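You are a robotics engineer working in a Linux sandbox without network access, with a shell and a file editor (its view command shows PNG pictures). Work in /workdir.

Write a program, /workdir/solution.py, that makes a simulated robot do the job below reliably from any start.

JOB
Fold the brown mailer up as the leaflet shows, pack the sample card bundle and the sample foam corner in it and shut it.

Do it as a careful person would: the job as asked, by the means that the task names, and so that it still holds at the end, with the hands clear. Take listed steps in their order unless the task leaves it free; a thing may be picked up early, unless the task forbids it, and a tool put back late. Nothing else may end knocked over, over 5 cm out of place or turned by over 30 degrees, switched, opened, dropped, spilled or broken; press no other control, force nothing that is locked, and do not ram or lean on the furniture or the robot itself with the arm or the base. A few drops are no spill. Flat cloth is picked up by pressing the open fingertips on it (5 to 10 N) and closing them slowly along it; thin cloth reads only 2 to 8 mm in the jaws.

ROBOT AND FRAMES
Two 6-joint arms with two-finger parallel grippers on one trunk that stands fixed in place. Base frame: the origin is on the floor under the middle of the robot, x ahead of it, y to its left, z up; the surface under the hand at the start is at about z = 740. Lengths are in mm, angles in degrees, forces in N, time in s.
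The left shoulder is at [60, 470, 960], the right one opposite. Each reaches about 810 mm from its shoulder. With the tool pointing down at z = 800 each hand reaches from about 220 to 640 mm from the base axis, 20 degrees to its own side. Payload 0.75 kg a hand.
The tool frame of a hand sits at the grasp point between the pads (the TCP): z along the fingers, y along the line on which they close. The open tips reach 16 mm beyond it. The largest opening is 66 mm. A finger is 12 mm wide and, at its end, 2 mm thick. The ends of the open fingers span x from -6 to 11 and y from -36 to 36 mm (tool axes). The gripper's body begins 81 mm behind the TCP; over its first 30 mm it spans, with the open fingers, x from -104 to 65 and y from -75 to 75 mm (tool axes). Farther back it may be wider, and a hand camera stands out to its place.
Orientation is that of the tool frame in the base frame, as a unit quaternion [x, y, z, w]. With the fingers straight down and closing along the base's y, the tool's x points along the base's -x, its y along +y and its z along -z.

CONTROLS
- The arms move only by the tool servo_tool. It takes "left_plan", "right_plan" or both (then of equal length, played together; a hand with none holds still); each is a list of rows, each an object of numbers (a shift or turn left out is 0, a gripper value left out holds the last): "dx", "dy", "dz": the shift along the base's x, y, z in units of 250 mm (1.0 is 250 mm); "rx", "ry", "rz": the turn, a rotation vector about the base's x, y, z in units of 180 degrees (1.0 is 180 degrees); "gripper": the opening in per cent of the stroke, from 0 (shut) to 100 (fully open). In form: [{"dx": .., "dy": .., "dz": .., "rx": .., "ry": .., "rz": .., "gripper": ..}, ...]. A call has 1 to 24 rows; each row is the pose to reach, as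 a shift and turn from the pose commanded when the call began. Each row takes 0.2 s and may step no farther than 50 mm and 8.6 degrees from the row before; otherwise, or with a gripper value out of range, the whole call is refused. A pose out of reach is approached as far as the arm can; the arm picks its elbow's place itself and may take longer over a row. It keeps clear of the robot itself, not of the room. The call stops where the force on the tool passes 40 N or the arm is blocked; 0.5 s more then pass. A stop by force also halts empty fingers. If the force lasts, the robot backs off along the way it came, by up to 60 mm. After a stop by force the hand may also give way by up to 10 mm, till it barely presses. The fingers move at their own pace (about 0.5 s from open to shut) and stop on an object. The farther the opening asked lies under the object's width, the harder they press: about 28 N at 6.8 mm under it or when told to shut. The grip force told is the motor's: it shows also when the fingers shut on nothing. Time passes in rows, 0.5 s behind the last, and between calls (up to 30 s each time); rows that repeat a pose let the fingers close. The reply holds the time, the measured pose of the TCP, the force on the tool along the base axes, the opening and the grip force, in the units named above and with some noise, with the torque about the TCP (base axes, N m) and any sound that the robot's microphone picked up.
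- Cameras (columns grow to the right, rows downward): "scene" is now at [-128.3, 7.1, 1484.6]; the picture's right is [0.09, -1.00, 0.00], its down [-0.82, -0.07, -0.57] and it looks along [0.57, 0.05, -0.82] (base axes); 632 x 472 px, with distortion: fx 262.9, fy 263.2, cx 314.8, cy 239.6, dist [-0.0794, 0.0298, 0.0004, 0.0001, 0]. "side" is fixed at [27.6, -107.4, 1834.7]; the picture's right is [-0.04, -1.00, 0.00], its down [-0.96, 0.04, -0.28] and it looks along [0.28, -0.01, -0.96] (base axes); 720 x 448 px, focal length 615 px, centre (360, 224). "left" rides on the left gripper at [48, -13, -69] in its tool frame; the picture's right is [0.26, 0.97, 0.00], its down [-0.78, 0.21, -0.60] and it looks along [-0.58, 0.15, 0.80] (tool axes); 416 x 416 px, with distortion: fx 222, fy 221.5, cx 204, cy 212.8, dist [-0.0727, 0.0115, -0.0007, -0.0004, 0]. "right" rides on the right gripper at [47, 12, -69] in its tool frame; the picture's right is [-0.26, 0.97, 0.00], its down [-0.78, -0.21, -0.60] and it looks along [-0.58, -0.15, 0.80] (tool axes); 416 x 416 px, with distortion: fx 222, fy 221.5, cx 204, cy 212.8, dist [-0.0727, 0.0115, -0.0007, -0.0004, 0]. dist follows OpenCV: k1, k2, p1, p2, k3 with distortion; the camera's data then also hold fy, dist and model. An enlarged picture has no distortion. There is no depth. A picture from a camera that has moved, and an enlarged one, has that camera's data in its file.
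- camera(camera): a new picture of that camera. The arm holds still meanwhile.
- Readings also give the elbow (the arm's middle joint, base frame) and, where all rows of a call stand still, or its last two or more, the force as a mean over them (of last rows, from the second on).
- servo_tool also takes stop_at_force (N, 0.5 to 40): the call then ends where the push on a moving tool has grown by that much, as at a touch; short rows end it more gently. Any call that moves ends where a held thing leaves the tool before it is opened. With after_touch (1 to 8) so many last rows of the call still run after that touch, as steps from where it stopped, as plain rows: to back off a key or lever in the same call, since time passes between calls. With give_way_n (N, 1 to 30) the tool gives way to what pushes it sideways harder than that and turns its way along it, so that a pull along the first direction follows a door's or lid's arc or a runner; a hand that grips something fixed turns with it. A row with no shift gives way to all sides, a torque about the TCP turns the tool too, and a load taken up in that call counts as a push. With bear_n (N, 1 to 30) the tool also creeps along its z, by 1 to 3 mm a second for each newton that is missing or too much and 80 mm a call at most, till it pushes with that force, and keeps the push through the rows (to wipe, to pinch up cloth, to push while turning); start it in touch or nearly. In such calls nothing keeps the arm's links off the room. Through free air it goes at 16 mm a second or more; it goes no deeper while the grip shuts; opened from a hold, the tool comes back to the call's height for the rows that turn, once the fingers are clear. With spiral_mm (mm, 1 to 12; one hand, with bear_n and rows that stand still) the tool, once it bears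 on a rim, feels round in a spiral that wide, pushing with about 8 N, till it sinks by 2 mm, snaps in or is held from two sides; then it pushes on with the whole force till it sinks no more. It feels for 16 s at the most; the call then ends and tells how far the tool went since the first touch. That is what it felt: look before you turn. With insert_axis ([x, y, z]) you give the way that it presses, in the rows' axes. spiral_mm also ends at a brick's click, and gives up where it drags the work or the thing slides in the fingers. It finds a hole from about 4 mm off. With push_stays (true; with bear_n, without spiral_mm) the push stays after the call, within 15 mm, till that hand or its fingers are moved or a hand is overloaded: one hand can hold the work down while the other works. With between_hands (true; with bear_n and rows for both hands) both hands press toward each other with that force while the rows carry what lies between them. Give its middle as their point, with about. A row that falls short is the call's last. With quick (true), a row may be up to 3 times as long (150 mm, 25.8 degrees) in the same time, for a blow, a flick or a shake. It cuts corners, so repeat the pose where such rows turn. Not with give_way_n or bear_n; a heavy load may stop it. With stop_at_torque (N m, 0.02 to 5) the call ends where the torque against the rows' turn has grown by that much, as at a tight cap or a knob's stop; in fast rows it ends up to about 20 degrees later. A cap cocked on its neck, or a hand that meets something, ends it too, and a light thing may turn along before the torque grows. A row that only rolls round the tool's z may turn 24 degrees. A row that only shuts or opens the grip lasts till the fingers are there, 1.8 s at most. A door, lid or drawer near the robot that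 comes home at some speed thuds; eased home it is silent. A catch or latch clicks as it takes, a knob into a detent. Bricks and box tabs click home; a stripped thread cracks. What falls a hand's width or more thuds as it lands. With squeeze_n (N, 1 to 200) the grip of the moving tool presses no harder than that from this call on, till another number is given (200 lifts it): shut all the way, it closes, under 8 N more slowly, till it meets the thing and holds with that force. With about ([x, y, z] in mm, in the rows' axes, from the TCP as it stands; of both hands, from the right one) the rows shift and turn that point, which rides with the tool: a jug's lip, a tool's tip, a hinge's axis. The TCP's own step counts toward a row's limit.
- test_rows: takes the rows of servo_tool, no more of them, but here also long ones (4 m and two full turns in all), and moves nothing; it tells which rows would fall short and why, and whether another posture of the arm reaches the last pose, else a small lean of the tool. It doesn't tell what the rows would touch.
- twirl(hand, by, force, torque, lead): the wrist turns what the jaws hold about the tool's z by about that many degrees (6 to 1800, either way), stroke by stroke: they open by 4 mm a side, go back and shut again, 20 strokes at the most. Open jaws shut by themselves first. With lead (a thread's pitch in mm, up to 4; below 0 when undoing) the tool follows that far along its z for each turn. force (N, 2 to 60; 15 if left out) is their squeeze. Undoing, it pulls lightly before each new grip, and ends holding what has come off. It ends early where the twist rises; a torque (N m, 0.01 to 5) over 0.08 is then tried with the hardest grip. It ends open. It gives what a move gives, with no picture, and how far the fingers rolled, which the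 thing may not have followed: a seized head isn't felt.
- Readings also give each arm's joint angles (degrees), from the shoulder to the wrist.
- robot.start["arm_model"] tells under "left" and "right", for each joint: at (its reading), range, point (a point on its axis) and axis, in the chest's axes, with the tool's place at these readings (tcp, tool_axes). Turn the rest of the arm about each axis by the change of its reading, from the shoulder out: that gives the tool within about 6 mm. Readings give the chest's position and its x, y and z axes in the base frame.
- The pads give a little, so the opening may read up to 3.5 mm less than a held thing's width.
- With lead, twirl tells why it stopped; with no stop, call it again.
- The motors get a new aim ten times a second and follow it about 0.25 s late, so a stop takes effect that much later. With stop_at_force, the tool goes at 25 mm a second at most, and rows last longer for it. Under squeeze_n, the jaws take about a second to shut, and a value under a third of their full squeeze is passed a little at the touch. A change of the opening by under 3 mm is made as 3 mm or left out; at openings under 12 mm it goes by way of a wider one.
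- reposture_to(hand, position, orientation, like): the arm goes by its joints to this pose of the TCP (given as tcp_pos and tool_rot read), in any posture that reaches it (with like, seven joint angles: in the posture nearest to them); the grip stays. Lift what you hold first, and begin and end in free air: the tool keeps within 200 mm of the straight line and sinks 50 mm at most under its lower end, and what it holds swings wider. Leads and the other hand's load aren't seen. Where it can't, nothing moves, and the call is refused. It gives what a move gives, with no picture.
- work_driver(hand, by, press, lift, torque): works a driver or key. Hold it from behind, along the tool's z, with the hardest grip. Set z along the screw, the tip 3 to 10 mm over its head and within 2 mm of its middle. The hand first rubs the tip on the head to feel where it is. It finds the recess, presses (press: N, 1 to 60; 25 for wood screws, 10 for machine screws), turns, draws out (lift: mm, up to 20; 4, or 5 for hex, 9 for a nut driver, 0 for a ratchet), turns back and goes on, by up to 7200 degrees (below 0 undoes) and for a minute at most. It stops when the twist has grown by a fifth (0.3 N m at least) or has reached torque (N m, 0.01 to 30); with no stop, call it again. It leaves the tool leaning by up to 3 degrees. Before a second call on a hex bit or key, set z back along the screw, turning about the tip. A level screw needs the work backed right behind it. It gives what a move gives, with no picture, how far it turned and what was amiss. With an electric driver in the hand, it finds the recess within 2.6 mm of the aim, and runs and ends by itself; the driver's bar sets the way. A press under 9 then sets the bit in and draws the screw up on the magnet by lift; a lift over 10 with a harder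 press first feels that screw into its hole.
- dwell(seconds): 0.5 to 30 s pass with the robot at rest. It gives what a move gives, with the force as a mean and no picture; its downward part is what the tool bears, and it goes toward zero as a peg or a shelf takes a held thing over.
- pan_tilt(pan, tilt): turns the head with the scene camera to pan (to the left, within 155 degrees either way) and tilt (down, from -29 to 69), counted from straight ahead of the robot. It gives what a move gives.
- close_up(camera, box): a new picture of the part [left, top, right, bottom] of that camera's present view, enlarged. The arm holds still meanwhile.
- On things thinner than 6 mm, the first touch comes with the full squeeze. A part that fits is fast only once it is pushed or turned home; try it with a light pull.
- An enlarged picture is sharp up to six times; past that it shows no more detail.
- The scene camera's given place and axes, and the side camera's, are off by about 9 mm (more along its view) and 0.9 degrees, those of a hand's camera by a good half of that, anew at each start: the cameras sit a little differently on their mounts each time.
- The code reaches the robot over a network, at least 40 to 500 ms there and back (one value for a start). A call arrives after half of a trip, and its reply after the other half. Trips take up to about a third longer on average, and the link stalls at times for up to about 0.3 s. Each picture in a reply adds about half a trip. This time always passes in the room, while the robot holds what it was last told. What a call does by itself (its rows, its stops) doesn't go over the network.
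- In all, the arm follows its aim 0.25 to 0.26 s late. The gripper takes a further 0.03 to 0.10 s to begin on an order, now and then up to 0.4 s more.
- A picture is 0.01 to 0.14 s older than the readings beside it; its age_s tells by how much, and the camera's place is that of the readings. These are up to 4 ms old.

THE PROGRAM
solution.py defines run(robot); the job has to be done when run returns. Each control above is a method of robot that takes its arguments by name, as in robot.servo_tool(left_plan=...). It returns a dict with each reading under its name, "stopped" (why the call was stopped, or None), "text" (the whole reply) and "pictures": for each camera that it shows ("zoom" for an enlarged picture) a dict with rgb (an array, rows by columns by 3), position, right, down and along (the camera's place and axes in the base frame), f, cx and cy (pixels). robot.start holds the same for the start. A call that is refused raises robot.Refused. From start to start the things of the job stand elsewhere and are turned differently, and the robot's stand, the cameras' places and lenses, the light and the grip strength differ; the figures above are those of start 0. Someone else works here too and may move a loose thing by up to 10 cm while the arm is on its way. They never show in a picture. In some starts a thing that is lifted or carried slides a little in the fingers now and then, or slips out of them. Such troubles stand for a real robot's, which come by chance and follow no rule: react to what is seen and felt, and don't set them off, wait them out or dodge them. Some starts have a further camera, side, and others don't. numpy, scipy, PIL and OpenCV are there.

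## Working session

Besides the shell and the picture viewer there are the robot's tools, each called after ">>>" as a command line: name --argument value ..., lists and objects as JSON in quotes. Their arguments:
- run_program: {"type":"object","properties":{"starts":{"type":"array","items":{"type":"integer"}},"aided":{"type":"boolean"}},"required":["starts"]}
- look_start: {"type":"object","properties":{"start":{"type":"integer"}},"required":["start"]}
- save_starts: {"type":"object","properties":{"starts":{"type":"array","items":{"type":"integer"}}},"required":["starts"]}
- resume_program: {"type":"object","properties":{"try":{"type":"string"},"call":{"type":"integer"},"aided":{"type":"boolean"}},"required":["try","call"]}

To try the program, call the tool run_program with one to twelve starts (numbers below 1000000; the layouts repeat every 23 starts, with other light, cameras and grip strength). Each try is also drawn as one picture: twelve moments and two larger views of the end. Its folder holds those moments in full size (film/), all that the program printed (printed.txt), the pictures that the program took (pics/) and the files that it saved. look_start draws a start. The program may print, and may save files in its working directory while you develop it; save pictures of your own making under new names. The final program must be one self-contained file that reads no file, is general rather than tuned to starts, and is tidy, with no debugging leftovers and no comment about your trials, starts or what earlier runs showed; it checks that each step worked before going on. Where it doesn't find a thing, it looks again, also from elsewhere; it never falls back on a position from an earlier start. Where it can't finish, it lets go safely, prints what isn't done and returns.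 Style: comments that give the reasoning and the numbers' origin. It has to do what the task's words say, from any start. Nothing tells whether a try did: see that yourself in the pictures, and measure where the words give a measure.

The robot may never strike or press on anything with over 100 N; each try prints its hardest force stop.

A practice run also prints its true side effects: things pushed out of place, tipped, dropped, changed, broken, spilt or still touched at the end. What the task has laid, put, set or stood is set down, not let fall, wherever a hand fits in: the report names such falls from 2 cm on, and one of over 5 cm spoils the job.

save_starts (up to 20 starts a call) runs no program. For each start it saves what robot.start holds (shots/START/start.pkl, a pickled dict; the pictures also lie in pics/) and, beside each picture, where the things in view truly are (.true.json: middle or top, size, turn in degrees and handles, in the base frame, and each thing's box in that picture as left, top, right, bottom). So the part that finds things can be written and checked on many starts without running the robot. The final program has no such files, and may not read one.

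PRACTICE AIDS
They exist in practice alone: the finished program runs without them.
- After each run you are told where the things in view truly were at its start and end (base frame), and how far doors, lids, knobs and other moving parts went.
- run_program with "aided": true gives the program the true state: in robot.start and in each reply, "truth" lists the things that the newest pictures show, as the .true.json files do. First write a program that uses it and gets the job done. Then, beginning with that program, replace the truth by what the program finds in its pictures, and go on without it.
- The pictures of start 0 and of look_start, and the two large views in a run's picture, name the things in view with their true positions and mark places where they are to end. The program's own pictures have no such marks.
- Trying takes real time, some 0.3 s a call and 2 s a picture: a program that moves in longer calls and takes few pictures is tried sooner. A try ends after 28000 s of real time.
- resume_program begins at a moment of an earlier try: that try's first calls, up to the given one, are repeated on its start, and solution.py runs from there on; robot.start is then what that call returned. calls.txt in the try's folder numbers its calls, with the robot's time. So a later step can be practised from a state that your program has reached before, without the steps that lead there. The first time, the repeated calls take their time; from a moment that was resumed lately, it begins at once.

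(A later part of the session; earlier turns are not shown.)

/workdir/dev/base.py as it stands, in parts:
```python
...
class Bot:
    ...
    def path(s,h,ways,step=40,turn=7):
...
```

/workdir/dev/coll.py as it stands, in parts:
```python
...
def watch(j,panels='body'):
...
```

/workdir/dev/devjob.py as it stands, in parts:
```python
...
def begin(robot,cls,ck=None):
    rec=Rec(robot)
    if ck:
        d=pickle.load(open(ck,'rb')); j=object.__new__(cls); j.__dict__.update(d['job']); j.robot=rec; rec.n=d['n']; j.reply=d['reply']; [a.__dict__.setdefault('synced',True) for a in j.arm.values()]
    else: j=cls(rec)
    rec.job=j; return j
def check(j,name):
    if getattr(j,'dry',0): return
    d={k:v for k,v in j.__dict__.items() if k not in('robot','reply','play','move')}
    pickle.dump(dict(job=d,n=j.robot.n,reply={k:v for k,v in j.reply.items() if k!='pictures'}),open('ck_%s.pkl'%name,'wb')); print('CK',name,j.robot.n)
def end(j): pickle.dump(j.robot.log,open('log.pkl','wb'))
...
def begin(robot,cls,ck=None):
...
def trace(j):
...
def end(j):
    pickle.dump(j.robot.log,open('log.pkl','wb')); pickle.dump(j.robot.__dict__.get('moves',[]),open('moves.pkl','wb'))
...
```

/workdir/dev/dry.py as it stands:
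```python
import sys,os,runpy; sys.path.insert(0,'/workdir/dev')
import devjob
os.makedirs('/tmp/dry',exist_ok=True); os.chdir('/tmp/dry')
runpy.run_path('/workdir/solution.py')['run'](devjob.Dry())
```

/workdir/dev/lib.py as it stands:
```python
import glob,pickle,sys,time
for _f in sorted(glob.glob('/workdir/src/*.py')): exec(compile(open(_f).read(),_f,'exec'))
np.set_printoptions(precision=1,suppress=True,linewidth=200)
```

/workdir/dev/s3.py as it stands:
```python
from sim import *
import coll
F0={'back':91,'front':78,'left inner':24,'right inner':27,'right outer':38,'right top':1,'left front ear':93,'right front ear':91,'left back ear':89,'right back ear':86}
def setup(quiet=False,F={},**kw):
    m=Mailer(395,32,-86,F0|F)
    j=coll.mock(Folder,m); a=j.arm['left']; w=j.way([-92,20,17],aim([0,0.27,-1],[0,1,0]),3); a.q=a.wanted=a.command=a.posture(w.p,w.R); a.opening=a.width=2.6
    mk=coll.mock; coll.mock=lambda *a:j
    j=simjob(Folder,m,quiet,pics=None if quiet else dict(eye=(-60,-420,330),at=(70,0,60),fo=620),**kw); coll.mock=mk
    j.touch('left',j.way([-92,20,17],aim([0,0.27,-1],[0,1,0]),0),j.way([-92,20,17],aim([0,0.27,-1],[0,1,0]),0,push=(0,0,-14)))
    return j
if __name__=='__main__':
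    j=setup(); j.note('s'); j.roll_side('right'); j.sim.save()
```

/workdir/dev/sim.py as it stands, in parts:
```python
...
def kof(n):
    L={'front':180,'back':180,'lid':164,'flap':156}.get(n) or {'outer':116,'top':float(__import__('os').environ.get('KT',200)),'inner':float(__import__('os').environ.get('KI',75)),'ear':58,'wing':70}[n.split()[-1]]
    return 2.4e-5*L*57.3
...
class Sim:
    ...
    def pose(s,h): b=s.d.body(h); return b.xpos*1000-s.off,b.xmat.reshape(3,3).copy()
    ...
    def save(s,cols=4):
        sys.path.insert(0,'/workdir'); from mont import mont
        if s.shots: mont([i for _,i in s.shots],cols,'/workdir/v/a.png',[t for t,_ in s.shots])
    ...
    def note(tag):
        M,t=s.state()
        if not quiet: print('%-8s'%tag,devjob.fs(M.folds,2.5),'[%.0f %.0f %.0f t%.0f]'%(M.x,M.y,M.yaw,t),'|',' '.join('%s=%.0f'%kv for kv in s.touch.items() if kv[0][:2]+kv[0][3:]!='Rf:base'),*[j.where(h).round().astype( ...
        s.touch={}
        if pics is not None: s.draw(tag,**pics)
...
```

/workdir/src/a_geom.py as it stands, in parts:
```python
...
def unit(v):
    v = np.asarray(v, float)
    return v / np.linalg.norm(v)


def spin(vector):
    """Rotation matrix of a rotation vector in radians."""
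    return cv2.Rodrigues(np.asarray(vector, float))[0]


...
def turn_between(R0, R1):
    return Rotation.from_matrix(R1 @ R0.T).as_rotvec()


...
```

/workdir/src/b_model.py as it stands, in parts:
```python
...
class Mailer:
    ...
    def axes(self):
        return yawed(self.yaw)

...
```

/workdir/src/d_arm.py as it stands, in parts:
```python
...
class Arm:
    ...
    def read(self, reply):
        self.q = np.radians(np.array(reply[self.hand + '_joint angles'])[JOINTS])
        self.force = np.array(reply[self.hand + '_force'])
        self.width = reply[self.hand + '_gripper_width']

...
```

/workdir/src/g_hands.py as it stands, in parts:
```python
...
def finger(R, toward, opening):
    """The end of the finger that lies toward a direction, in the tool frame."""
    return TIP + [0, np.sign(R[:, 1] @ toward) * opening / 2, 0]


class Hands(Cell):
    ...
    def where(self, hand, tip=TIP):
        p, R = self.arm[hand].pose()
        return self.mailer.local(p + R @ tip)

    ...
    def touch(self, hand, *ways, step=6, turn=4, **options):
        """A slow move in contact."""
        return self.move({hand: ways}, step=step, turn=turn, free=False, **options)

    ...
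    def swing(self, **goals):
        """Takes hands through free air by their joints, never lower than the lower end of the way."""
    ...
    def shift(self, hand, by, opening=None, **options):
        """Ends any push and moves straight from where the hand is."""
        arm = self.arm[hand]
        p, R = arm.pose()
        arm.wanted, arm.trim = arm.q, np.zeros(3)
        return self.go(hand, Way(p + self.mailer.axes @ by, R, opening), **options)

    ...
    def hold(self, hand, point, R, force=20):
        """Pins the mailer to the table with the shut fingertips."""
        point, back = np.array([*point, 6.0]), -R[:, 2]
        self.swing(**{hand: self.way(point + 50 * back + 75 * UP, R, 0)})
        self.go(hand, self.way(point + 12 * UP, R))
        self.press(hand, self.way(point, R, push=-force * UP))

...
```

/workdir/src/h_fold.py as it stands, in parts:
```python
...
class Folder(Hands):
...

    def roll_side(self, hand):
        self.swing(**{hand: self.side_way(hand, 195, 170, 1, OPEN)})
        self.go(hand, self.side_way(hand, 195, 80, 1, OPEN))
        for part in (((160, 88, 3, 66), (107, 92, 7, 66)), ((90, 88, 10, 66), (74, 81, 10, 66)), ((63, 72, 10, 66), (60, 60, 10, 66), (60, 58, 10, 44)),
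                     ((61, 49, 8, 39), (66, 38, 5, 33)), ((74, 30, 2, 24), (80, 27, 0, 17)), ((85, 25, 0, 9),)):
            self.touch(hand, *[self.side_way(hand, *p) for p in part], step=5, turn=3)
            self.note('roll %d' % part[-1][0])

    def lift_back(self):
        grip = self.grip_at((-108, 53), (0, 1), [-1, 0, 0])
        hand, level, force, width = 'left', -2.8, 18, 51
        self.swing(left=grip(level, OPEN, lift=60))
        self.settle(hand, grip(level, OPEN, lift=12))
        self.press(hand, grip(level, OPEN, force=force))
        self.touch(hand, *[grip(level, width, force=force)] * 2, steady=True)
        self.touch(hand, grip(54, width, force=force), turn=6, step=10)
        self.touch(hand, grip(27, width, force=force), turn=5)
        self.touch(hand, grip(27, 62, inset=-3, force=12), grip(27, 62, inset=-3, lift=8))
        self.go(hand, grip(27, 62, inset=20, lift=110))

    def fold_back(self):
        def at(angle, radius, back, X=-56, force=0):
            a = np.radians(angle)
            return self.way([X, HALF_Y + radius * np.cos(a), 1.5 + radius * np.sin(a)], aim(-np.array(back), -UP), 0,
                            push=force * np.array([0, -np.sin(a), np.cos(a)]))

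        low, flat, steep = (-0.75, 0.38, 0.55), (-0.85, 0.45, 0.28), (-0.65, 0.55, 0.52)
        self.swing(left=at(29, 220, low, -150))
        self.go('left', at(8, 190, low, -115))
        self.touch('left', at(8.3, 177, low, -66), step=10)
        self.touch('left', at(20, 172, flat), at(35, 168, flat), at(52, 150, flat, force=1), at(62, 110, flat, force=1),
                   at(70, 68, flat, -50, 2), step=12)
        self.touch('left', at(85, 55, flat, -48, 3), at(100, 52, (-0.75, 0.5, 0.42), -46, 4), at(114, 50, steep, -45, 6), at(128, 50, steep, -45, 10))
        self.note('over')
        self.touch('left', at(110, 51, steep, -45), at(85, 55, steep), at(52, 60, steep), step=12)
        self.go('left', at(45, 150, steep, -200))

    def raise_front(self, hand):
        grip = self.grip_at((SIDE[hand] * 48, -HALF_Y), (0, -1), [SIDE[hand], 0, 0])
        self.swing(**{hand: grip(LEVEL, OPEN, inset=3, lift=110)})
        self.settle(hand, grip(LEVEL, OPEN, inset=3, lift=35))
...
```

```bash
cd /workdir; sed -i "s/'KT',200/'KT',120/; s/'KI',75/'KI',48/" dev/sim.py; python3 - <<'E'
p='src/h_fold.py'; s=open(p).read()
a=s.index("    def roll_side(self, hand):"); b=s.index("    def lift_back(self):")
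s=s[:a]+'''    def roll_side(self, hand):
        s = SIDE[hand]

        def at(u, z, lean, opening, force=0):
            R = aim([-s * np.tan(np.radians(lean)), 0.47, -1], [0, -1, 0])
            return self.way([s * u, -4, z], R, opening, finger(R, [-s, 0, 0], opening), -force * UP)

        self.swing(**{hand: at(200, 170, 1, OPEN)})
        self.go(hand, at(200, 76, 1, OPEN))
        for part in (((160, 85, 3, 66), (107, 92, 7, 66)), ((90, 88, 10, 66), (74, 81, 10, 66)), ((63, 72, 10, 66), (60, 60, 10, 66), (60, 58, 10, 44)),
                     ((61, 51, 8, 39), (66, 44, 5, 33)), ((74, 38, 2, 24), (80, 36, 0, 17)), ((86, 36, 0, 6, 4),)):
            self.touch(hand, *[at(*p) for p in part], step=5, turn=3)
            self.note('roll %d' % part[-1][0])

    def seat_side(self, hand):
        s = SIDE[hand]
        middle = s * self.where(hand)[0]
        first = self.mailer.axes.T @ self.arm[hand].pose()[1]
        fingers = unit([s * 0.42, 0.5, -1])
        span = np.array([s * 9.0, 42, 0.42 * 9 + 0.5 * 42])
        last = aim(fingers, np.cross(span, fingers) * s)
        width = np.linalg.norm(span)

        def at(part, z, opening=width, out=0, down=0):
            R = spin(part * turn_between(first, last)) @ first
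            # The corner of the inner fingertip that is nearest to the wall stays on the wall's face.
            corner = finger(R, -R[:, 1] * np.sign(R[:, 1] @ span), opening) + [6 * np.clip(4 * s * R[0, 0], -1, 1), 0, 0]
            return self.way([s * (middle - 4.5), -10, z], R, opening, corner, [s * out, 0, -down])

        self.touch(hand, at(0, 44, 14), at(0, 50, 30), at(0.2, 50), step=8)
        self.note('opened')
        self.touch(hand, at(0.6, 51), at(1, 51), turn=6)
        self.note('turned')
        self.touch(hand, at(1, 44, out=2))
        self.note('landed')
        for force in (10, 20, 30):
            self.touch(hand, at(1, 41, out=3, down=force))
            self.note('pressed')
        self.shift(hand, [-6 * s, 0, 12], step=6, free=False)
        self.note('off')
        self.shift(hand, [-25 * s, -15, 70])

'''+s[b:]
open(p,'w').write(s)
E
cat > dev/s4.py <<'E'
from s3 import *
j=setup(); j.roll_side('right')
j.shift('left',[0,0,0],30); j.shift('left',[0,-25,110]); j.hold('left',(-118,-5),aim([0.45,0.1,-1],[0,-1,0]),14); j.note('held'); j.seat_side('right'); j.sim.save()
E
python3 dev/s4.py | sed 's/L[a-z+-]*:[a-z]*=[0-9]* //g; s/lbe=.*li=24//'
```

```text
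roll 107 back=89 front=75  lw=-3 lid=-9 rbe=87 rfe=91 ri=58 ro=57 rt=12 [399 35 -83 t0] | rbe:ro=1 Rf+:ri=2 [-96  19  11] [141  -3  88]
roll 74  back=89 front=74  lw=-3 lid=-9 rbe=88 rfe=91 ri=76 ro=72 rt=17 [399 36 -83 t0] | Rf+:ri=2 rbe:ro=0 [-97  19  10] [108  -3  76]
roll 60  back=90 front=76  lw=-3 lid=-11 rbe=89 rfe=93 ri=96 ro=77 rt=18 [399 36 -83 t0] | Rf+:ri=9 rbe:ro=1 rfe:ri=13 Rf-:ro=7 Rf-:rt=2 [-97  18   9] [82 -1 61]
roll 66  back=90 front=78  lw=-3 lid=-10 rbe=89 rfe=95 ri=113 ro=84 rt=6 [399 37 -83 t0] | rfe:ri=27 rbe:ro=0 Rf-:ro=18 Rf+:ri=14 Rf-:rt=1 [-97  18   8] [79  0 58]
roll 80  back=90 front=77  lw=-3 lid=-10 rbe=89 rfe=89 ri=132 ro=90 rt=25 [399 37 -83 t0] | rfe:ri=35 rbe:ro=0 Rf-:ro=23 Rf+:ri=16 rfe:ro=3 [-97  18   8] [82  0 45]
roll 86  back=90 front=77  lw=-3 lid=-10 rbe=90 rfe=90 ri=134 ro=91 rt=45 [399 36 -83 t0] | rfe:ro=5 rfe:rt=24 rfe:ri=20 rbe:ro=8 Rf+:ri=11 rbe:ri=13 Rf-:ro=9 [-97  17   8] [87 -1 40]
held     back=89 front=79  lid=-7 rbe=90 rfe=90 ri=134 ro=91 rt=46 [401 32 -86 t0] | rfe:ro=3 rfe:rt=23 rfe:ri=9 rbe:ro=6 rbe:ri=10 Rf-:ro=9 Rf+:ri=9 [-120   -7    4] [90 -5 33]
opened   back=89 front=76  lid=-7 rbe=90 rfe=91 ri=90 ro=91 rt=25 [399 34 -87 t0] | rfe:ro=3 rfe:rt=6 rfe:ri=5 rbe:ro=10 rbe:ri=5 Rf-:ro=11 Rf+:ri=4 Rf-:rt=4 [-122   -7    4] [72 -2 53]Traceback (most recent call last):
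  File "/workdir/dev/s4.py", line 3, in <module>
    j.shift('left',[0,0,0],30); j.shift('left',[0,-25,110]); j.hold('left',(-118,-5),aim([0.45,0.1,-1],[0,-1,0]),14); j.note('held'); j.seat_side('right'); j.sim.save()
                                                                                                                                      ~~~~~~~~~~~^^^^^^^^^
  File "/workdir/src/h_fold.py", line 127, in seat_side
    self.touch(hand, at(0.6, 51), at(1, 51), turn=6)
    ~~~~~~~~~~^^^^^^^^^^^^^^^^^^^^^^^^^^^^^^^^^^^^^^
  File "/workdir/src/g_hands.py", line 26, in touch
    return self.move({hand: ways}, step=step, turn=turn, free=False, **options)
           ~~~~~~~~~^^^^^^^^^^^^^^^^^^^^^^^^^^^^^^^^^^^^^^^^^^^^^^^^^^^^^^^^^^^
  File "/workdir/dev/coll.py", line 68, in wm
    return move(ways,**o)
  File "/workdir/src/d_arm.py", line 215, in move
    raise Failed(f'the {hand} arm does not reach {np.round(pose[0] + TABLE)}')
lib.Failed: the right arm does not reach [406. -49. 816.]
```

```bash
cd /workdir; python3 - <<'E'
p='src/h_fold.py'; s=open(p).read()
s=s.replace("aim(fingers, np.cross(span, fingers) * s)","aim(fingers, s * np.cross(fingers, span))")
s=s.replace("corner = finger(R, -R[:, 1] * np.sign(R[:, 1] @ span), opening) + [6 * np.clip(4 * s * R[0, 0], -1, 1), 0, 0]","corner = TIP + [6 * np.clip(4 * s * R[0, 0], -1, 1), s * opening / 2, 0]")
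open(p,'w').write(s)
E
python3 dev/s4.py | sed 's/L[a-z+-]*:[a-z]*=[0-9]* //g; s/lbe=.*li=24//' | tail -n +7
```

```text
held     back=89 front=79  lid=-7 rbe=90 rfe=90 ri=134 ro=91 rt=46 [401 32 -86 t0] | rfe:ro=3 rfe:rt=23 rfe:ri=9 rbe:ro=6 rbe:ri=10 Rf-:ro=9 Rf+:ri=9 [-120   -7    4] [90 -5 33]
opened   back=89 front=78  lo=5 lid=-7 rbe=89 rfe=89 ri=128 ro=90 rt=41 [398 31 -87 t5] | rfe:ro=3 rfe:rt=6 rfe:ri=5 rbe:ro=2 rbe:ri=5 Rf-:ro=1 Rf+:ri=4 [-119   -8    4] [100  -5  56]
turned   back=89 front=78  lo=6 lw=-17 rbe=90 rfe=90 ri=136 ro=91 rt=43 [409 29 -81 t6] | rfe:ro=11 rfe:ri=11 rbe:ro=14 Rf+:ri=53 Rf-:rt=28 rfe:rt=20 Rf-:ro=21 rbe:ri=12 Ld405:lw=11 [-121   -8    4] [89 25 67]
landed   back=89 front=78  lo=4 lw=-13 rbe=90 rfe=90 ri=136 ro=91 rt=44 [410 28 -80 t4] | rfe:ro=7 rfe:rt=15 rfe:ri=10 Ld405:lw=5 rbe:ro=12 rbe:ri=11 Rf-:ro=9 Rf-:rt=20 Rf+:ri=38 [-119   -9    4] [92 28 62]
pressed  back=89 front=79  lw=-8 rbe=90 rfe=90 ri=136 ro=91 rt=43 [410 27 -79 t0] | rfe:ro=9 rfe:rt=13 rfe:ri=10 rbe:ro=13 rbe:ri=12 Rf-:ro=6 Rf-:rt=25 Rf+:ri=39 [-119   -9    4] [96 28 51]
pressed  back=89 front=79  lw=-8 rbe=90 rfe=90 ri=136 ro=91 rt=44 [410 27 -79 t0] | rfe:ro=9 rfe:rt=12 rfe:ri=9 rbe:ro=11 rbe:ri=13 Rf-:ro=5 Rf-:rt=26 Rf+:ri=32 [-119   -9    4]
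pressed  back=89 front=79  lw=-8 rbe=90 rfe=90 ri=136 ro=91 rt=44 [410 27 -79 t0] | rfe:ro=8 rfe:rt=10 rfe:ri=8 rbe:ro=11 rbe:ri=9 Rf-:ro=8 Rf-:rt=31 Rf+:ri=33 [-119   -9    4]
off      back=89 front=79  lo=4 lw=-8 rbe=90 rfe=90 ri=134 ro=91 rt=43 [411 27 -79 t4] | rfe:ro=7 rfe:rt=9 rfe:ri=9 rbe:ro=9 rbe:ri=11 Rf-:ro=2 Rf-:rt=23 Rf+:ri=22 Ld405:lw=4 [-119   -9    4] [92 28 63]
```

View /workdir/v/a.png

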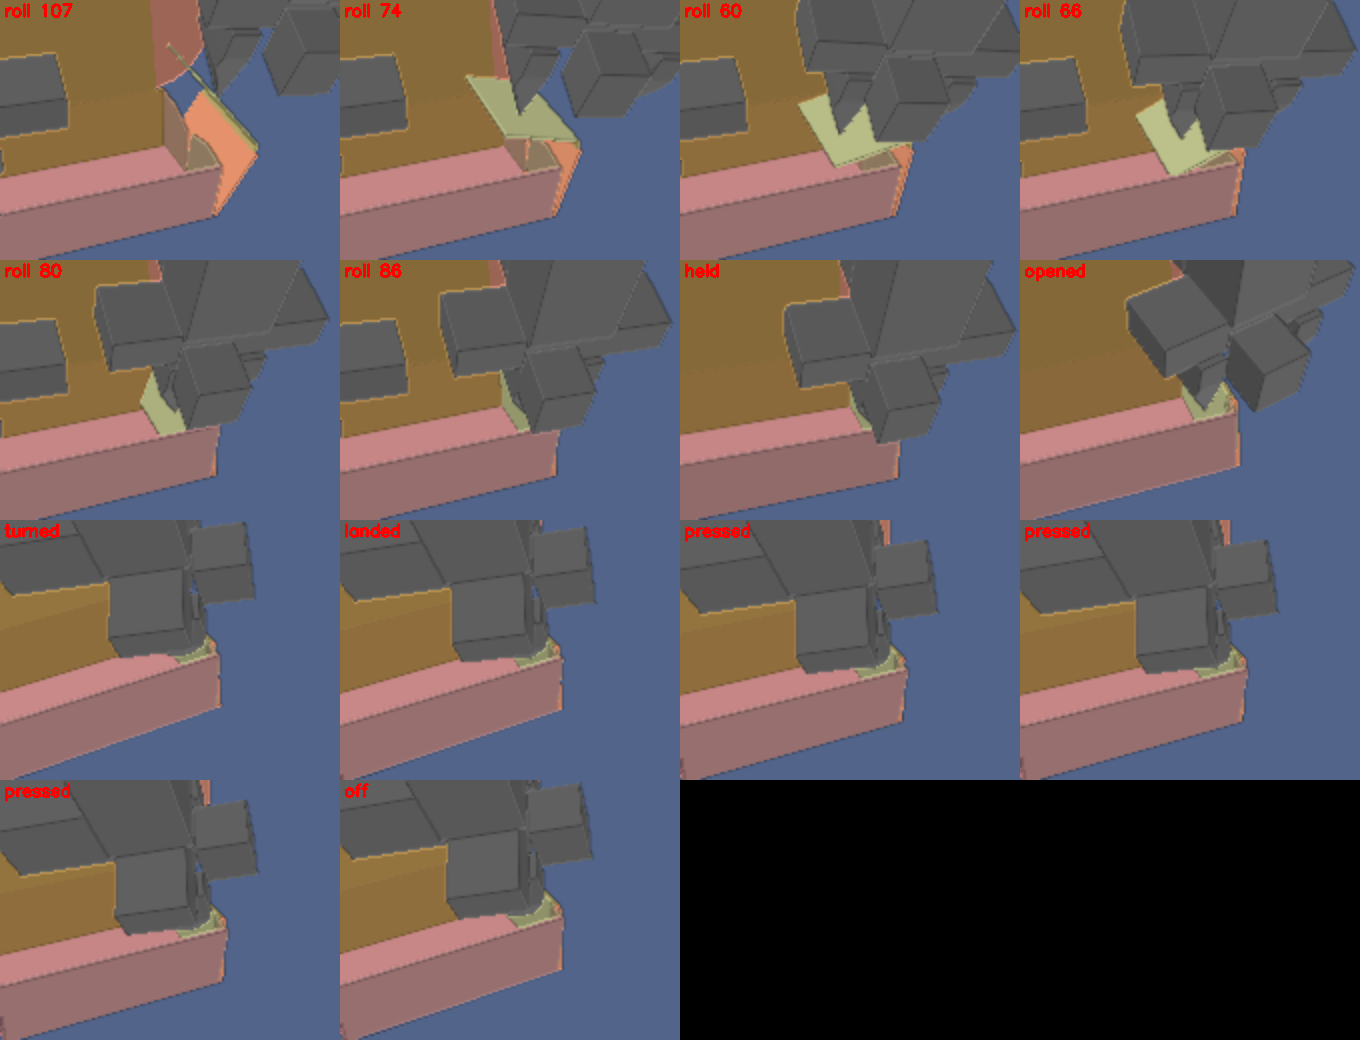

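```bash
cd /workdir; python3 - <<'E'
p='src/h_fold.py'; s=open(p).read()
s=s.replace("""((61, 51, 8, 39), (66, 44, 5, 33)), ((74, 38, 2, 24), (80, 36, 0, 17)), ((86, 36, 0, 6, 4),)):""","""((61, 51, 8, 39), (66, 46, 5, 33)), ((74, 42, 2, 24), (80, 42, 0, 17)), ((86, 44, 0, 6, 2),)):""")
s=s.replace("""        self.touch(hand, at(0, 44, 14), at(0, 50, 30), at(0.2, 50), step=8)
        self.note('opened')
        self.touch(hand, at(0.6, 51), at(1, 51), turn=6)
        self.note('turned')
        self.touch(hand, at(1, 44, out=2))
""","""        self.touch(hand, at(0, 46, 14, 2), at(0, 46, 40, 2), at(0.2, 46, 66, 2), step=8)
        self.note('opened')
        self.touch(hand, at(0.6, 46, 66, 2), at(1, 46, 66, 2), turn=6)
        self.note('turned')
        self.touch(hand, at(1, 44, gap=1), step=3)
""")
s=s.replace("def at(part, z, opening=width, out=0, down=0):","def at(part, z, opening=width, gap=0, down=0):")
s=s.replace("[s * (middle - 4.5), -10, z], R, opening, corner, [s * out, 0, -down])","[s * (middle - 4.5 - gap), -12, z], R, opening, corner, -down * UP)")
s=s.replace("at(1, 41, out=3, down=force)","at(1, 41, down=force)")
open(p,'w').write(s)
E
sed -i "s/^j=setup();/j=setup(F={'front':int(sys.argv[1])});/; s/aim(\[0.45,0.1,-1\],\[0,-1,0\])/aim([0.45,0.25,-1],[0,1,0])/" dev/s4.py
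for f in 78 86; do python3 dev/s4.py $f | sed 's/L[a-z+-]*:[a-z]*=[0-9]* //g; s/lbe=.*li=24//' | tail -n +6; done
```

```text
roll 86  back=90 front=78  lw=-3 lid=-10 rbe=90 rfe=90 ri=137 ro=91 rt=35 [399 37 -83 t0] | rfe:ro=9 rfe:ri=37 rbe:ro=3 Rf-:ro=15 Rf+:ri=14 rfe:rt=13 rbe:ri=6 [-97  17   8] [86  0 50]
   ! hold:78 go:22 l q5=10; l lim=2(j5);
roll 86  back=91 front=86  lw=-4 lid=-10 rbe=90 rfe=90 ri=141 ro=91 rt=31 [401 35 -82 t0] | rfe:ri=13 rbe:ro=9 rbe:ri=14 Rf-:ro=15 Rf+:ri=14 rfe:ro=9 [-97  14   5] [88 -2 47]
   ! hold:78 go:22 l q5=10; l lim=2(j5);Traceback (most recent call last):
  File "/workdir/dev/s4.py", line 3, in <module>
    j.shift('left',[0,0,0],30); j.shift('left',[0,-25,110]); j.hold('left',(-118,-5),aim([0.45,0.25,-1],[0,1,0]),14); j.note('held'); j.seat_side('right'); j.sim.save()
                                                             ~~~~~~^^^^^^^^^^^^^^^^^^^^^^^^^^^^^^^^^^^^^^^^^^^^^^^^^
  File "/workdir/src/g_hands.py", line 79, in hold
    self.press(hand, self.way(point, R, push=-force * UP))
    ~~~~~~~~~~^^^^^^^^^^^^^^^^^^^^^^^^^^^^^^^^^^^^^^^^^^^^
  File "/workdir/src/g_hands.py", line 72, in press
    return self.touch(hand, *[Way(way.p, way.R, way.opening)] * 2, way, step=4)
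           ~~~~~~~~~~^^^^^^^^^^^^^^^^^^^^^^^^^^^^^^^^^^^^^^^^^^^^^^^^^^^^^^^^^^
  File "/workdir/src/g_hands.py", line 26, in touch
    return self.move({hand: ways}, step=step, turn=turn, free=False, **options)
           ~~~~~~~~~^^^^^^^^^^^^^^^^^^^^^^^^^^^^^^^^^^^^^^^^^^^^^^^^^^^^^^^^^^^
  File "/workdir/dev/coll.py", line 68, in wm
    return move(ways,**o)
  File "/workdir/src/d_arm.py", line 215, in move
    raise Failed(f'the {hand} arm does not reach {np.round(pose[0] + TABLE)}')
lib.Failed: the left arm does not reach [375. 155. 768.]
Traceback (most recent call last):
  File "/workdir/dev/s4.py", line 3, in <module>
    j.shift('left',[0,0,0],30); j.shift('left',[0,-25,110]); j.hold('left',(-118,-5),aim([0.45,0.25,-1],[0,1,0]),14); j.note('held'); j.seat_side('right'); j.sim.save()
                                                             ~~~~~~^^^^^^^^^^^^^^^^^^^^^^^^^^^^^^^^^^^^^^^^^^^^^^^^^
  File "/workdir/src/g_hands.py", line 79, in hold
    self.press(hand, self.way(point, R, push=-force * UP))
    ~~~~~~~~~~^^^^^^^^^^^^^^^^^^^^^^^^^^^^^^^^^^^^^^^^^^^^
  File "/workdir/src/g_hands.py", line 72, in press
    return self.touch(hand, *[Way(way.p, way.R, way.opening)] * 2, way, step=4)
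           ~~~~~~~~~~^^^^^^^^^^^^^^^^^^^^^^^^^^^^^^^^^^^^^^^^^^^^^^^^^^^^^^^^^^
  File "/workdir/src/g_hands.py", line 26, in touch
    return self.move({hand: ways}, step=step, turn=turn, free=False, **options)
           ~~~~~~~~~^^^^^^^^^^^^^^^^^^^^^^^^^^^^^^^^^^^^^^^^^^^^^^^^^^^^^^^^^^^
  File "/workdir/dev/coll.py", line 68, in wm
    return move(ways,**o)
  File "/workdir/src/d_arm.py", line 215, in move
    raise Failed(f'the {hand} arm does not reach {np.round(pose[0] + TABLE)}')
lib.Failed: the left arm does not reach [375. 155. 768.]
```

```bash
cd /workdir; sed -i "s/(-118,-5),aim(\[0.45,0.25,-1\],\[0,1,0\])/(-115,-10),aim([0.55,0,-1],[-1,0,0])/" dev/s4.py
for f in 78 86; do python3 dev/s4.py $f 2>&1| sed 's/L[a-z+-]*:[a-z]*=[0-9]* //g; s/lbe=.*li=24//' | tail -n +7; done
```

```text
held     back=89 front=79  lid=-7 rbe=90 rfe=90 ri=134 ro=91 rt=44 [402 34 -85 t0] | rfe:ro=5 rfe:rt=13 rfe:ri=18 rbe:ro=7 rbe:ri=9 Rf-:ro=11 Rf+:ri=11 [-116  -11    5] [89 -3 45]
opened   back=89 front=78  lid=-7 rbe=89 rfe=88 ri=106 ro=86 rt=31 [398 32 -87 t0] | rfe:ro=4 rfe:rt=4 rfe:ri=9 rbe:ro=1 rbe:ri=4 Rf-:ro=4 Rf+:ri=5 [-115  -12    5] [101  -3  58]
   ! seat_side:127 touch:26 arms=3(d405/d405);
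turned   back=89 front=78  lid=-7 rbe=89 rfe=88 ri=109 ro=87 rt=32 [398 32 -87 t0] | rfe:ro=2 rfe:ri=7 rbe:ro=0 Rf+:ri=3 [-115  -12    5] [73 14 66]
   ! seat_side:129 touch:26 arms=1(d405/d405);
landed   back=89 front=78  lid=-7 rbe=89 rfe=89 ri=113 ro=88 rt=33 [398 32 -87 t0] | rfe:ro=3 rfe:ri=6 rbe:ro=0 Rf+:ri=3 [-115  -12    5] [74  8 60]
   ! seat_side:132 touch:26 arms=3(d405/d405);
pressed  back=89 front=78  lid=-7 rbe=89 rfe=89 ri=126 ro=89 rt=37 [398 32 -87 t0] | rfe:ro=4 rfe:ri=7 rbe:ro=0 Rf+:ri=3 Rf-:ri=4 [-115  -12    5] [77  6 48]
pressed  back=89 front=78  lid=-7 rbe=89 rfe=89 ri=130 ro=90 rt=41 [398 32 -87 t0] | rfe:ro=4 rfe:ri=9 rbe:ro=1 Rf-:ri=9 Rf+:ri=1 rbe:ri=4 Rf+:front=4 [-115  -12    5]
   ! seat_side:132 touch:26 arms=2(d405/d405);
pressed  back=89 front=77  lid=-7 rbe=89 rfe=89 ri=130 ro=90 rt=43 [397 32 -87 t0] | Rf+:front=13 rfe:ro=2 rfe:rt=7 rfe:ri=8 rbe:ro=0 rbe:ri=6 Rf-:ri=8 [-115  -12    5]
off      back=89 front=75  lid=-7 rbe=89 rfe=89 ri=112 ro=88 rt=35 [397 31 -88 t0] | Rf+:front=20 rfe:ro=4 rfe:rt=8 rfe:ri=12 rbe:ro=1 rbe:ri=4 Rf-:ri=6 Rf+:ri=2 [-115  -12    5] [67  0 50]
held     back=90 front=86  lid=-8 rbe=90 rfe=90 ri=135 ro=91 rt=43 [406 33 -86 t0] | rfe:ro=8 rfe:ri=10 rbe:ro=7 rbe:ri=11 Rf-:ro=14 Rf+:ri=13 [-116  -11    5] [90 -3 44]
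opened   back=89 front=86  lid=-8 rbe=89 rfe=88 ri=105 ro=83 rt=29 [402 31 -87 t0] | rfe:ro=2 rfe:ri=4 rbe:ro=1 rbe:ri=5 Rf-:ro=4 Rf+:ri=5 [-115  -12    5] [102  -3  58]
   ! seat_side:127 touch:26 arms=4(d405/d405);
turned   back=89 front=86  lid=-8 rbe=89 rfe=89 ri=107 ro=84 rt=29 [402 31 -87 t0] | rfe:ri=4 rbe:ro=1 rbe:ri=4 Rf+:ri=4 [-115  -12    5] [74 14 67]
   ! seat_side:129 touch:26 arms=2(d405/d405);
landed   back=89 front=86  lid=-8 rbe=89 rfe=89 ri=108 ro=84 rt=30 [402 31 -87 t0] | rfe:ri=4 rbe:ro=1 rbe:ri=5 Rf+:ri=5 [-115  -12    5] [73  8 62]
   ! seat_side:132 touch:26 arms=3(d405/d405);
pressed  back=89 front=86  lid=-8 rbe=89 rfe=89 ri=129 ro=89 rt=35 [402 31 -87 t0] | rfe:ro=0 rfe:ri=7 rbe:ro=1 rbe:ri=8 Rf+:ri=7 Rf-:ri=3 [-115  -12    5] [79  6 48]
   ! seat_side:132 touch:26 arms=4(d405/d405);
pressed  back=89 front=85  lid=-8 rbe=89 rfe=89 ri=128 ro=89 rt=36 [402 31 -87 t0] | rfe:ro=1 rfe:ri=3 rbe:ro=1 rbe:ri=4 Rf-:ri=4 Rf+:front=7 Rf+:ri=1 [-115  -12    5]
   ! seat_side:132 touch:26 arms=3(d405/d405);
pressed  back=89 front=84  lid=-8 rbe=89 rfe=89 ri=129 ro=89 rt=36 [401 31 -87 t0] | Rf+:front=8 rfe:ro=1 rfe:ri=5 rbe:ro=1 rbe:ri=5 Rf-:ri=10 Rf+:ri=1 [-115  -12    5]
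   ! shift:51 go:22 arms=2(d405/d405);
off      back=88 front=82  lid=-8 rbe=89 rfe=88 ri=106 ro=85 rt=30 [401 31 -88 t0] | Rf+:front=14 rfe:ro=3 rfe:ri=5 rbe:ro=1 rbe:ri=2 Rf-:ri=3 Rf+:ri=3 [-115  -12    5] [68  3 59]
   ! shift:51 go:22 arms=1(d405/d405);
```

```bash
cd /workdir; sed -i "s/(-115,-10),aim(\[0.55,0,-1\],\[-1,0,0\])/(-135,-10),aim([0.5,0.1,-1],[0,-1,0])/" dev/s4.py
python3 - <<'E'
p='src/h_fold.py'; s=open(p).read()
s=s.replace("""        self.touch(hand, at(1, 44, gap=1), step=3)
""","""        self.touch(hand, at(1, 46, 66, out=5), at(1, 44, out=5), step=3)
""")
s=s.replace("def at(part, z, opening=width, gap=0, down=0):","def at(part, z, opening=width, gap=0, out=0, down=0):")
s=s.replace("opening, corner, -down * UP)","opening, corner, [s * out, 0, -down])")
s=s.replace("at(1, 41, down=force)","at(1, 41, out=5, down=force)")
open(p,'w').write(s)
E
for f in 78 86; do python3 dev/s4.py $f 2>&1| sed 's/L[a-z+-]*:[a-z]*=[0-9]* //g; s/lbe=.*li=24//' | tail -n +7; done
```

```text
held     back=89 front=79  lid=-7 rbe=90 rfe=90 ri=134 ro=91 rt=45 [403 34 -86 t0] | rfe:ro=5 rfe:rt=13 rfe:ri=18 rbe:ro=7 rbe:ri=9 Rf-:ro=11 Rf+:ri=11 [-137  -12    4] [89 -3 44]
opened   back=89 front=78  lid=-7 rbe=89 rfe=88 ri=106 ro=86 rt=32 [398 31 -88 t0] | rfe:ro=4 rfe:rt=4 rfe:ri=9 rbe:ro=1 rbe:ri=4 Rf-:ro=3 Rf+:ri=4 [-136  -13    4] [102  -4  57]
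turned   back=89 front=78  lid=-7 rbe=89 rfe=88 ri=108 ro=87 rt=33 [398 31 -88 t0] | rfe:ro=2 rfe:ri=7 rbe:ro=0 Rf+:ri=3 [-137  -13    4] [74 14 65]
landed   back=89 front=78  lid=-7 rbe=89 rfe=89 ri=129 ro=90 rt=35 [402 29 -86 t0] | rfe:ro=5 rfe:ri=13 rbe:ro=0 Rf+:ri=5 Rf-:ri=2 [-135  -13    4] [84 14 57]
pressed  back=89 front=78  lid=-7 rbe=89 rfe=89 ri=123 ro=89 rt=41 [402 29 -86 t0] | rfe:ro=4 rfe:ri=8 rbe:ro=0 Rf-:ri=10 Rf+:ri=4 Rf-:rt=4 [-135  -13    4] [84 14 56]
pressed  back=89 front=78  lid=-7 rbe=89 rfe=89 ri=106 ro=88 rt=59 [402 29 -86 t0] | rfe:ro=4 rfe:ri=8 rbe:ro=0 Rf-:rt=4 Rf-:ri=20 Rf+:ri=3 rbe:ri=1 [-135  -13    4]
pressed  back=89 front=79  lid=-7 rbe=89 rfe=89 ri=89 ro=88 rt=79 [402 29 -86 t0] | rfe:ro=4 rfe:ri=8 rbe:ro=1 rbe:ri=3 Rf-:rt=2 Rf-:ri=31 Rf+:ri=1 rfe:rt=9 [-136  -13    4]
off      back=89 front=78  lid=-7 rbe=89 rfe=88 ri=85 ro=84 rt=44 [402 29 -86 t0] | rfe:ro=4 rfe:rt=7 rfe:ri=7 rbe:ro=0 rbe:ri=0 Rf-:ri=22 Rf+:ri=2 [-136  -13    4] [73 10 67]
held     back=89 front=86  lid=-8 rbe=90 rfe=90 ri=135 ro=91 rt=44 [406 33 -86 t0] | rfe:ro=8 rfe:ri=10 rbe:ro=7 rbe:ri=11 Rf-:ro=14 Rf+:ri=13 [-137  -12    4] [90 -4 43]
opened   back=89 front=86  lid=-8 rbe=89 rfe=88 ri=105 ro=83 rt=29 [401 31 -88 t0] | rfe:ro=4 rfe:ri=4 rbe:ro=1 rbe:ri=5 Rf-:ro=3 Rf+:ri=5 [-136  -13    4] [102  -4  58]
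turned   back=89 front=86  lid=-8 rbe=89 rfe=89 ri=107 ro=84 rt=30 [401 31 -88 t0] | rfe:ri=4 rbe:ro=1 rbe:ri=4 Rf+:ri=4 [-137  -13    4] [74 14 67]
landed   back=89 front=86  lid=-8 rbe=89 rfe=89 ri=117 ro=86 rt=30 [404 27 -87 t0] | rfe:ro=1 rfe:ri=9 rbe:ro=1 rbe:ri=10 Rf+:ri=9 [-134  -13    4] [81 12 60]
pressed  back=89 front=86  lid=-8 rbe=89 rfe=89 ri=126 ro=89 rt=36 [404 27 -87 t0] | rfe:ro=1 rfe:ri=5 rbe:ro=1 rbe:ri=6 Rf+:ri=6 Rf-:ri=4 [-135  -14    4] [84 11 52]
pressed  back=89 front=86  lid=-8 rbe=89 rfe=89 ri=126 ro=89 rt=38 [404 27 -87 t0] | rfe:ro=1 rfe:ri=5 rbe:ro=1 rbe:ri=6 Rf-:ri=12 Rf+:ri=1 Rf+:front=5 [-135  -14    4]
pressed  back=89 front=84  lid=-8 rbe=89 rfe=89 ri=127 ro=89 rt=38 [403 26 -87 t0] | Rf+:front=13 rfe:ro=1 rfe:ri=6 rbe:ro=1 rbe:ri=7 Rf-:ri=13 Rf+:ri=1 [-135  -14    4]
off      back=88 front=83  lid=-8 rbe=89 rfe=88 ri=105 ro=84 rt=31 [403 26 -87 t0] | Rf+:front=13 rfe:ro=2 rfe:ri=4 rbe:ro=1 rbe:ri=5 Rf-:ri=9 Rf+:ri=3 [-136  -14    4] [72  6 58]
```

```bash
cd /workdir; sed -i 's/span = np.array(\[s \* 9.0, 42, 0.42 \* 9 + 0.5 \* 42\])/span = np.array([s * 11.0, 42, 0.42 * 11 + 0.5 * 42])/' src/h_fold.py; cat > solution.py <<'E'
import sys; sys.path.insert(0,'/workdir/dev')
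from devjob import *
from coll import *
def run(robot):
    j=begin(robot,Folder,'/workdir/runs/057_start12/ck_clamped.pkl')
    if getattr(j,'dry',0): watch(j)
    try:
        trace(j)
        j.roll_side('right')
        j.shift('left',[0,0,0],30); j.shift('left',[0,-25,110]); j.hold('left',(-135,-10),aim([0.5,0.1,-1],[0,-1,0]),18); j.note('held'); check(j,'held')
        j.seat_side('right')
    except Failed as e: print('FAILED',e)
    finally: end(j)
E
python3 dev/dry.py
```

```text
   ! shift:51 go:22 l cam:lid=2; l cam:left wing=-1;
   ! shift:51 go:22 l cam:lid=3; l cam:left wing=-0;
   ! seat_side:125 touch:26 r d405:flap=5;
   ! seat_side:127 touch:26 r d405:flap=-1; r d405:lid=3; r rail:flap=6;
   ! seat_side:129 touch:26 r rail:flap=6;
```

>>> resume_program --try "057_start12" --call 290 --aided true

```text
start 12: the program ran to its end; ended at 644 s after 36 calls; force stops 0; side effects: sample box left side is still touched; picture: runs/062_start12/film.png
truly, at the start (base frame, mm): brown mailer middle [387.0, 130.0, 741.0], turned -88.0 degrees; sample card bundle middle [391.0, 453.0, 748.0], turned 55.0 degrees; brown mailer inside top [391.0, 130.0, 743.0], turned -88.0 degrees; sample foam corner middle [531.0, -172.0, 748.0], turned 33.0 degrees; brown mailer right wall top middle [391.0, -30.0, 741.0], turned to 0.0 degrees (shut 90.0, open 0.0); brown mailer right inner wall middle [392.0, -64.0, 741.0], turned to 0.0 degrees (shut 90.0, open 0.0); brown mailer right outer wall middle [391.0, 5.0, 741.0], turned to -0.0 degrees (shut 90.0, open 0.0); brown mailer right front ear middle [304.0, 13.0, 741.0], turned to -0.0 degrees (shut 90.0, open 0.0); brown mailer right back ear middle [477.0, 18.0, 741.0], turned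 to 0.0 degrees (shut 90.0, open 0.0); brown mailer front wall middle [300.0, 128.0, 741.0], turned to 0.0 degrees (shut 90.0, open 0.0); brown mailer back wall middle [475.0, 132.0, 741.0], turned to -0.0 degrees (shut 90.0, open 0.0); brown mailer left wall top middle [383.0, 290.0, 741.0], turned to 0.0 degrees (shut 90.0, open 0.0); brown mailer left outer wall middle [384.0, 255.0, 741.0], turned to -0.0 degrees (shut 90.0, open 0.0); brown mailer left inner wall middle [382.0, 324.0, 741.0], turned to 0.0 degrees (shut 90.0, open 0.0); brown mailer left front ear middle [298.0, 243.0, 741.0], turned to -0.0 degrees (shut 90.0, open 0.0); brown mailer right lid wing middle [565.0, 30.0, 741.0], turned to 0.0 degrees (shut 90.0, open 0.0)
truly, at the end (base frame, mm): brown mailer middle [390.0, 33.0, 742.0], turned -85.0 degrees; sample card bundle middle [391.0, 453.0, 748.0], turned 55.0 degrees; brown mailer inside top [394.0, 33.0, 743.0], turned -85.0 degrees; sample foam corner middle [531.0, -172.0, 748.0], turned 33.0 degrees; brown mailer left outer wall middle [380.0, 157.0, 741.0], turned to -0.0 degrees (shut 90.0, open 0.0); brown mailer left wall top middle [377.0, 192.0, 741.0], turned to 0.3 degrees (shut 90.0, open 0.0); brown mailer left inner wall middle [375.0, 223.0, 754.0], turned to 24.0 degrees (shut 90.0, open 0.0); brown mailer left front ear middle [347.0, 118.0, 775.0], turned to 93.1 degrees (shut 90.0, open 0.0); brown mailer left back ear middle [433.0, 130.0, 780.0], turned to 81.8 degrees (shut 90.0, open 0.0); brown mailer right inner wall middle [399.0, -70.0, 808.0], turned to 73.8 degrees (shut 90.0, open 0.0); brown mailer right front ear middle [362.0, -60.0, 775.0], turned to 89.2 degrees (shut 90.0, open 0.0); brown mailer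 front wall middle [330.0, 28.0, 772.0], turned to 81.6 degrees (shut 90.0, open 0.0); brown mailer right wall top middle [401.0, -99.0, 795.0], turned to 35.6 degrees (shut 90.0, open 0.0); brown mailer right back ear middle [449.0, -58.0, 780.0], turned to 77.3 degrees (shut 90.0, open 0.0); brown mailer right outer wall middle [400.0, -80.0, 766.0], turned to 51.8 degrees (shut 90.0, open 0.0); brown mailer lid middle [508.0, 42.0, 842.0], turned to -1.7 degrees (shut 90.0, open 0.0)
truly, parts that move: brown mailer right wall top turns from 90 (shut) to 0 (open) degrees: 0 at the start, -0.2 to 65.6 on the way, 35.6 at the end; brown mailer right inner wall turns from 90 (shut) to 0 (open) degrees: 0 at the start, 0 to 131.8 on the way, 73.8 at the end; brown mailer right outer wall turns from 90 (shut) to 0 (open) degrees: -0 at the start, -0 to 90.4 on the way, 51.8 at the end; brown mailer right front ear turns from 90 (shut) to 0 (open) degrees: -0 at the start, -0 to 93 on the way, 89.2 at the end; brown mailer right back ear turns from 90 (shut) to 0 (open) degrees: 0 at the start, 0 to 90.3 on the way, 77.3 at the end; brown mailer front wall turns from 90 (shut) to 0 (open) degrees: 0 at the start, 0 to 81.6 on the way, 81.6 at the end; brown mailer back wall turns from 90 (shut) to 0 (open) degrees: -0 at the start, -0 to 92.4 on the way, 80.8 at the end; brown mailer left wall top turns from 90 (shut) to 0 (open) degrees: 0 at the start, 0 to 0.3 on the way, 0.3 at the end
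  roll 107 l[-91,20,16] w2 F[0,0,14] r[141,-3,89] w66 F[3,-2,1] | back=92 lbe=89 lfe=93 lw=-2 rbe=89 rfe=91 ri=39 ro=71 rt=6 [391,32,-85,0]
  roll 74 l[-92,19,16] w2 F[0,0,16] r[113,0,77] w66 F[6,-4,5] | back=92 lbe=89 lfe=93 rbe=89 rfe=91 ri=58 ro=87 rt=12 rw=-5 [391,32,-85,0]
  roll 60 l[-92,20,17] w2 F[0,0,16] r[81,1,57] w44 F[2,-1,4] | back=92 lbe=89 lfe=93 lw=-2 rbe=89 rfe=91 ri=105 ro=85 rt=11 rw=-2 [391,32,-85,0]
  roll 66 l[-92,20,17] w2 F[1,0,15] r[79,0,55] w36 F[4,-3,11] | back=92 lbe=89 lfe=93 lw=-2 rbe=89 rfe=93 ri=120 ro=87 rw=-2 [391,32,-85,0]
  roll 80 l[-92,20,17] w2 F[-1,0,16] r[84,1,52] w19 F[2,-2,8] | back=92 lbe=89 lfe=93 lw=-2 rbe=90 rfe=90 ri=132 ro=90 rt=15 [391,33,-85,0]
  roll 86 l[-92,20,17] w2 F[0,1,16] r[86,1,51] w15 F[-2,2,12] | back=92 lbe=89 lfe=93 lw=-2 rbe=90 rfe=90 ri=128 ro=90 rt=30 [391,33,-85,0]
  held l[-135,-10,4] w0 F[3,2,21] r[89,0,48] w8 F[-2,3,6] | back=91 lbe=82 lfe=93 li=24 rbe=90 rfe=90 ri=120 ro=90 rt=59 [391,33,-85,0]
CK held 311
  opened l[-135,-10,4] w0 F[3,2,21] r[103,-5,55] w66 F[-2,-2,1] | front=81 lbe=82 lfe=93 li=24 rbe=89 rfe=90 ri=111 ro=89 rt=38 [390,33,-85,0]
  turned l[-135,-10,4] w0 F[4,2,22] r[79,15,63] w66 F[0,-2,1] | back=79 lbe=82 lfe=93 li=24 rbe=89 rfe=90 ri=116 ro=90 rt=43 [390,33,-85,0]
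  landed l[-135,-10,4] w0 F[2,2,21] r[81,11,59] w51 F[-7,1,2] | back=80 lbe=82 lfe=93 li=24 rbe=90 rfe=90 ri=120 ro=90 rt=46 [390,33,-85,0]
  pressed l[-135,-10,4] w0 F[4,3,20] r[81,10,56] w52 F[-6,-3,18] | back=80 lbe=82 lfe=93 li=24 rbe=90 rfe=90 ri=119 ro=90 rt=50 [390,33,-85,0]
  pressed l[-135,-10,4] w0 F[4,3,19] r[81,10,55] w52 F[-4,-4,26] | back=80 lbe=82 lfe=93 li=24 rbe=90 rfe=90 ri=115 ro=90 rt=55 [390,33,-85,0]
  pressed l[-135,-10,4] w0 F[4,4,18] r[80,10,54] w53 F[-7,-2,36] | back=81 lbe=82 lfe=93 li=24 rbe=89 rfe=89 ri=104 ro=89 rt=66 [390,33,-85,0]
  off l[-135,-10,4] w0 F[0,2,25] r[71,8,67] w51 F[0,-1,0] | back=81 lbe=82 lfe=93 li=24 rbe=89 rfe=89 ri=90 ro=86 rt=45 [390,33,-85,0]
```

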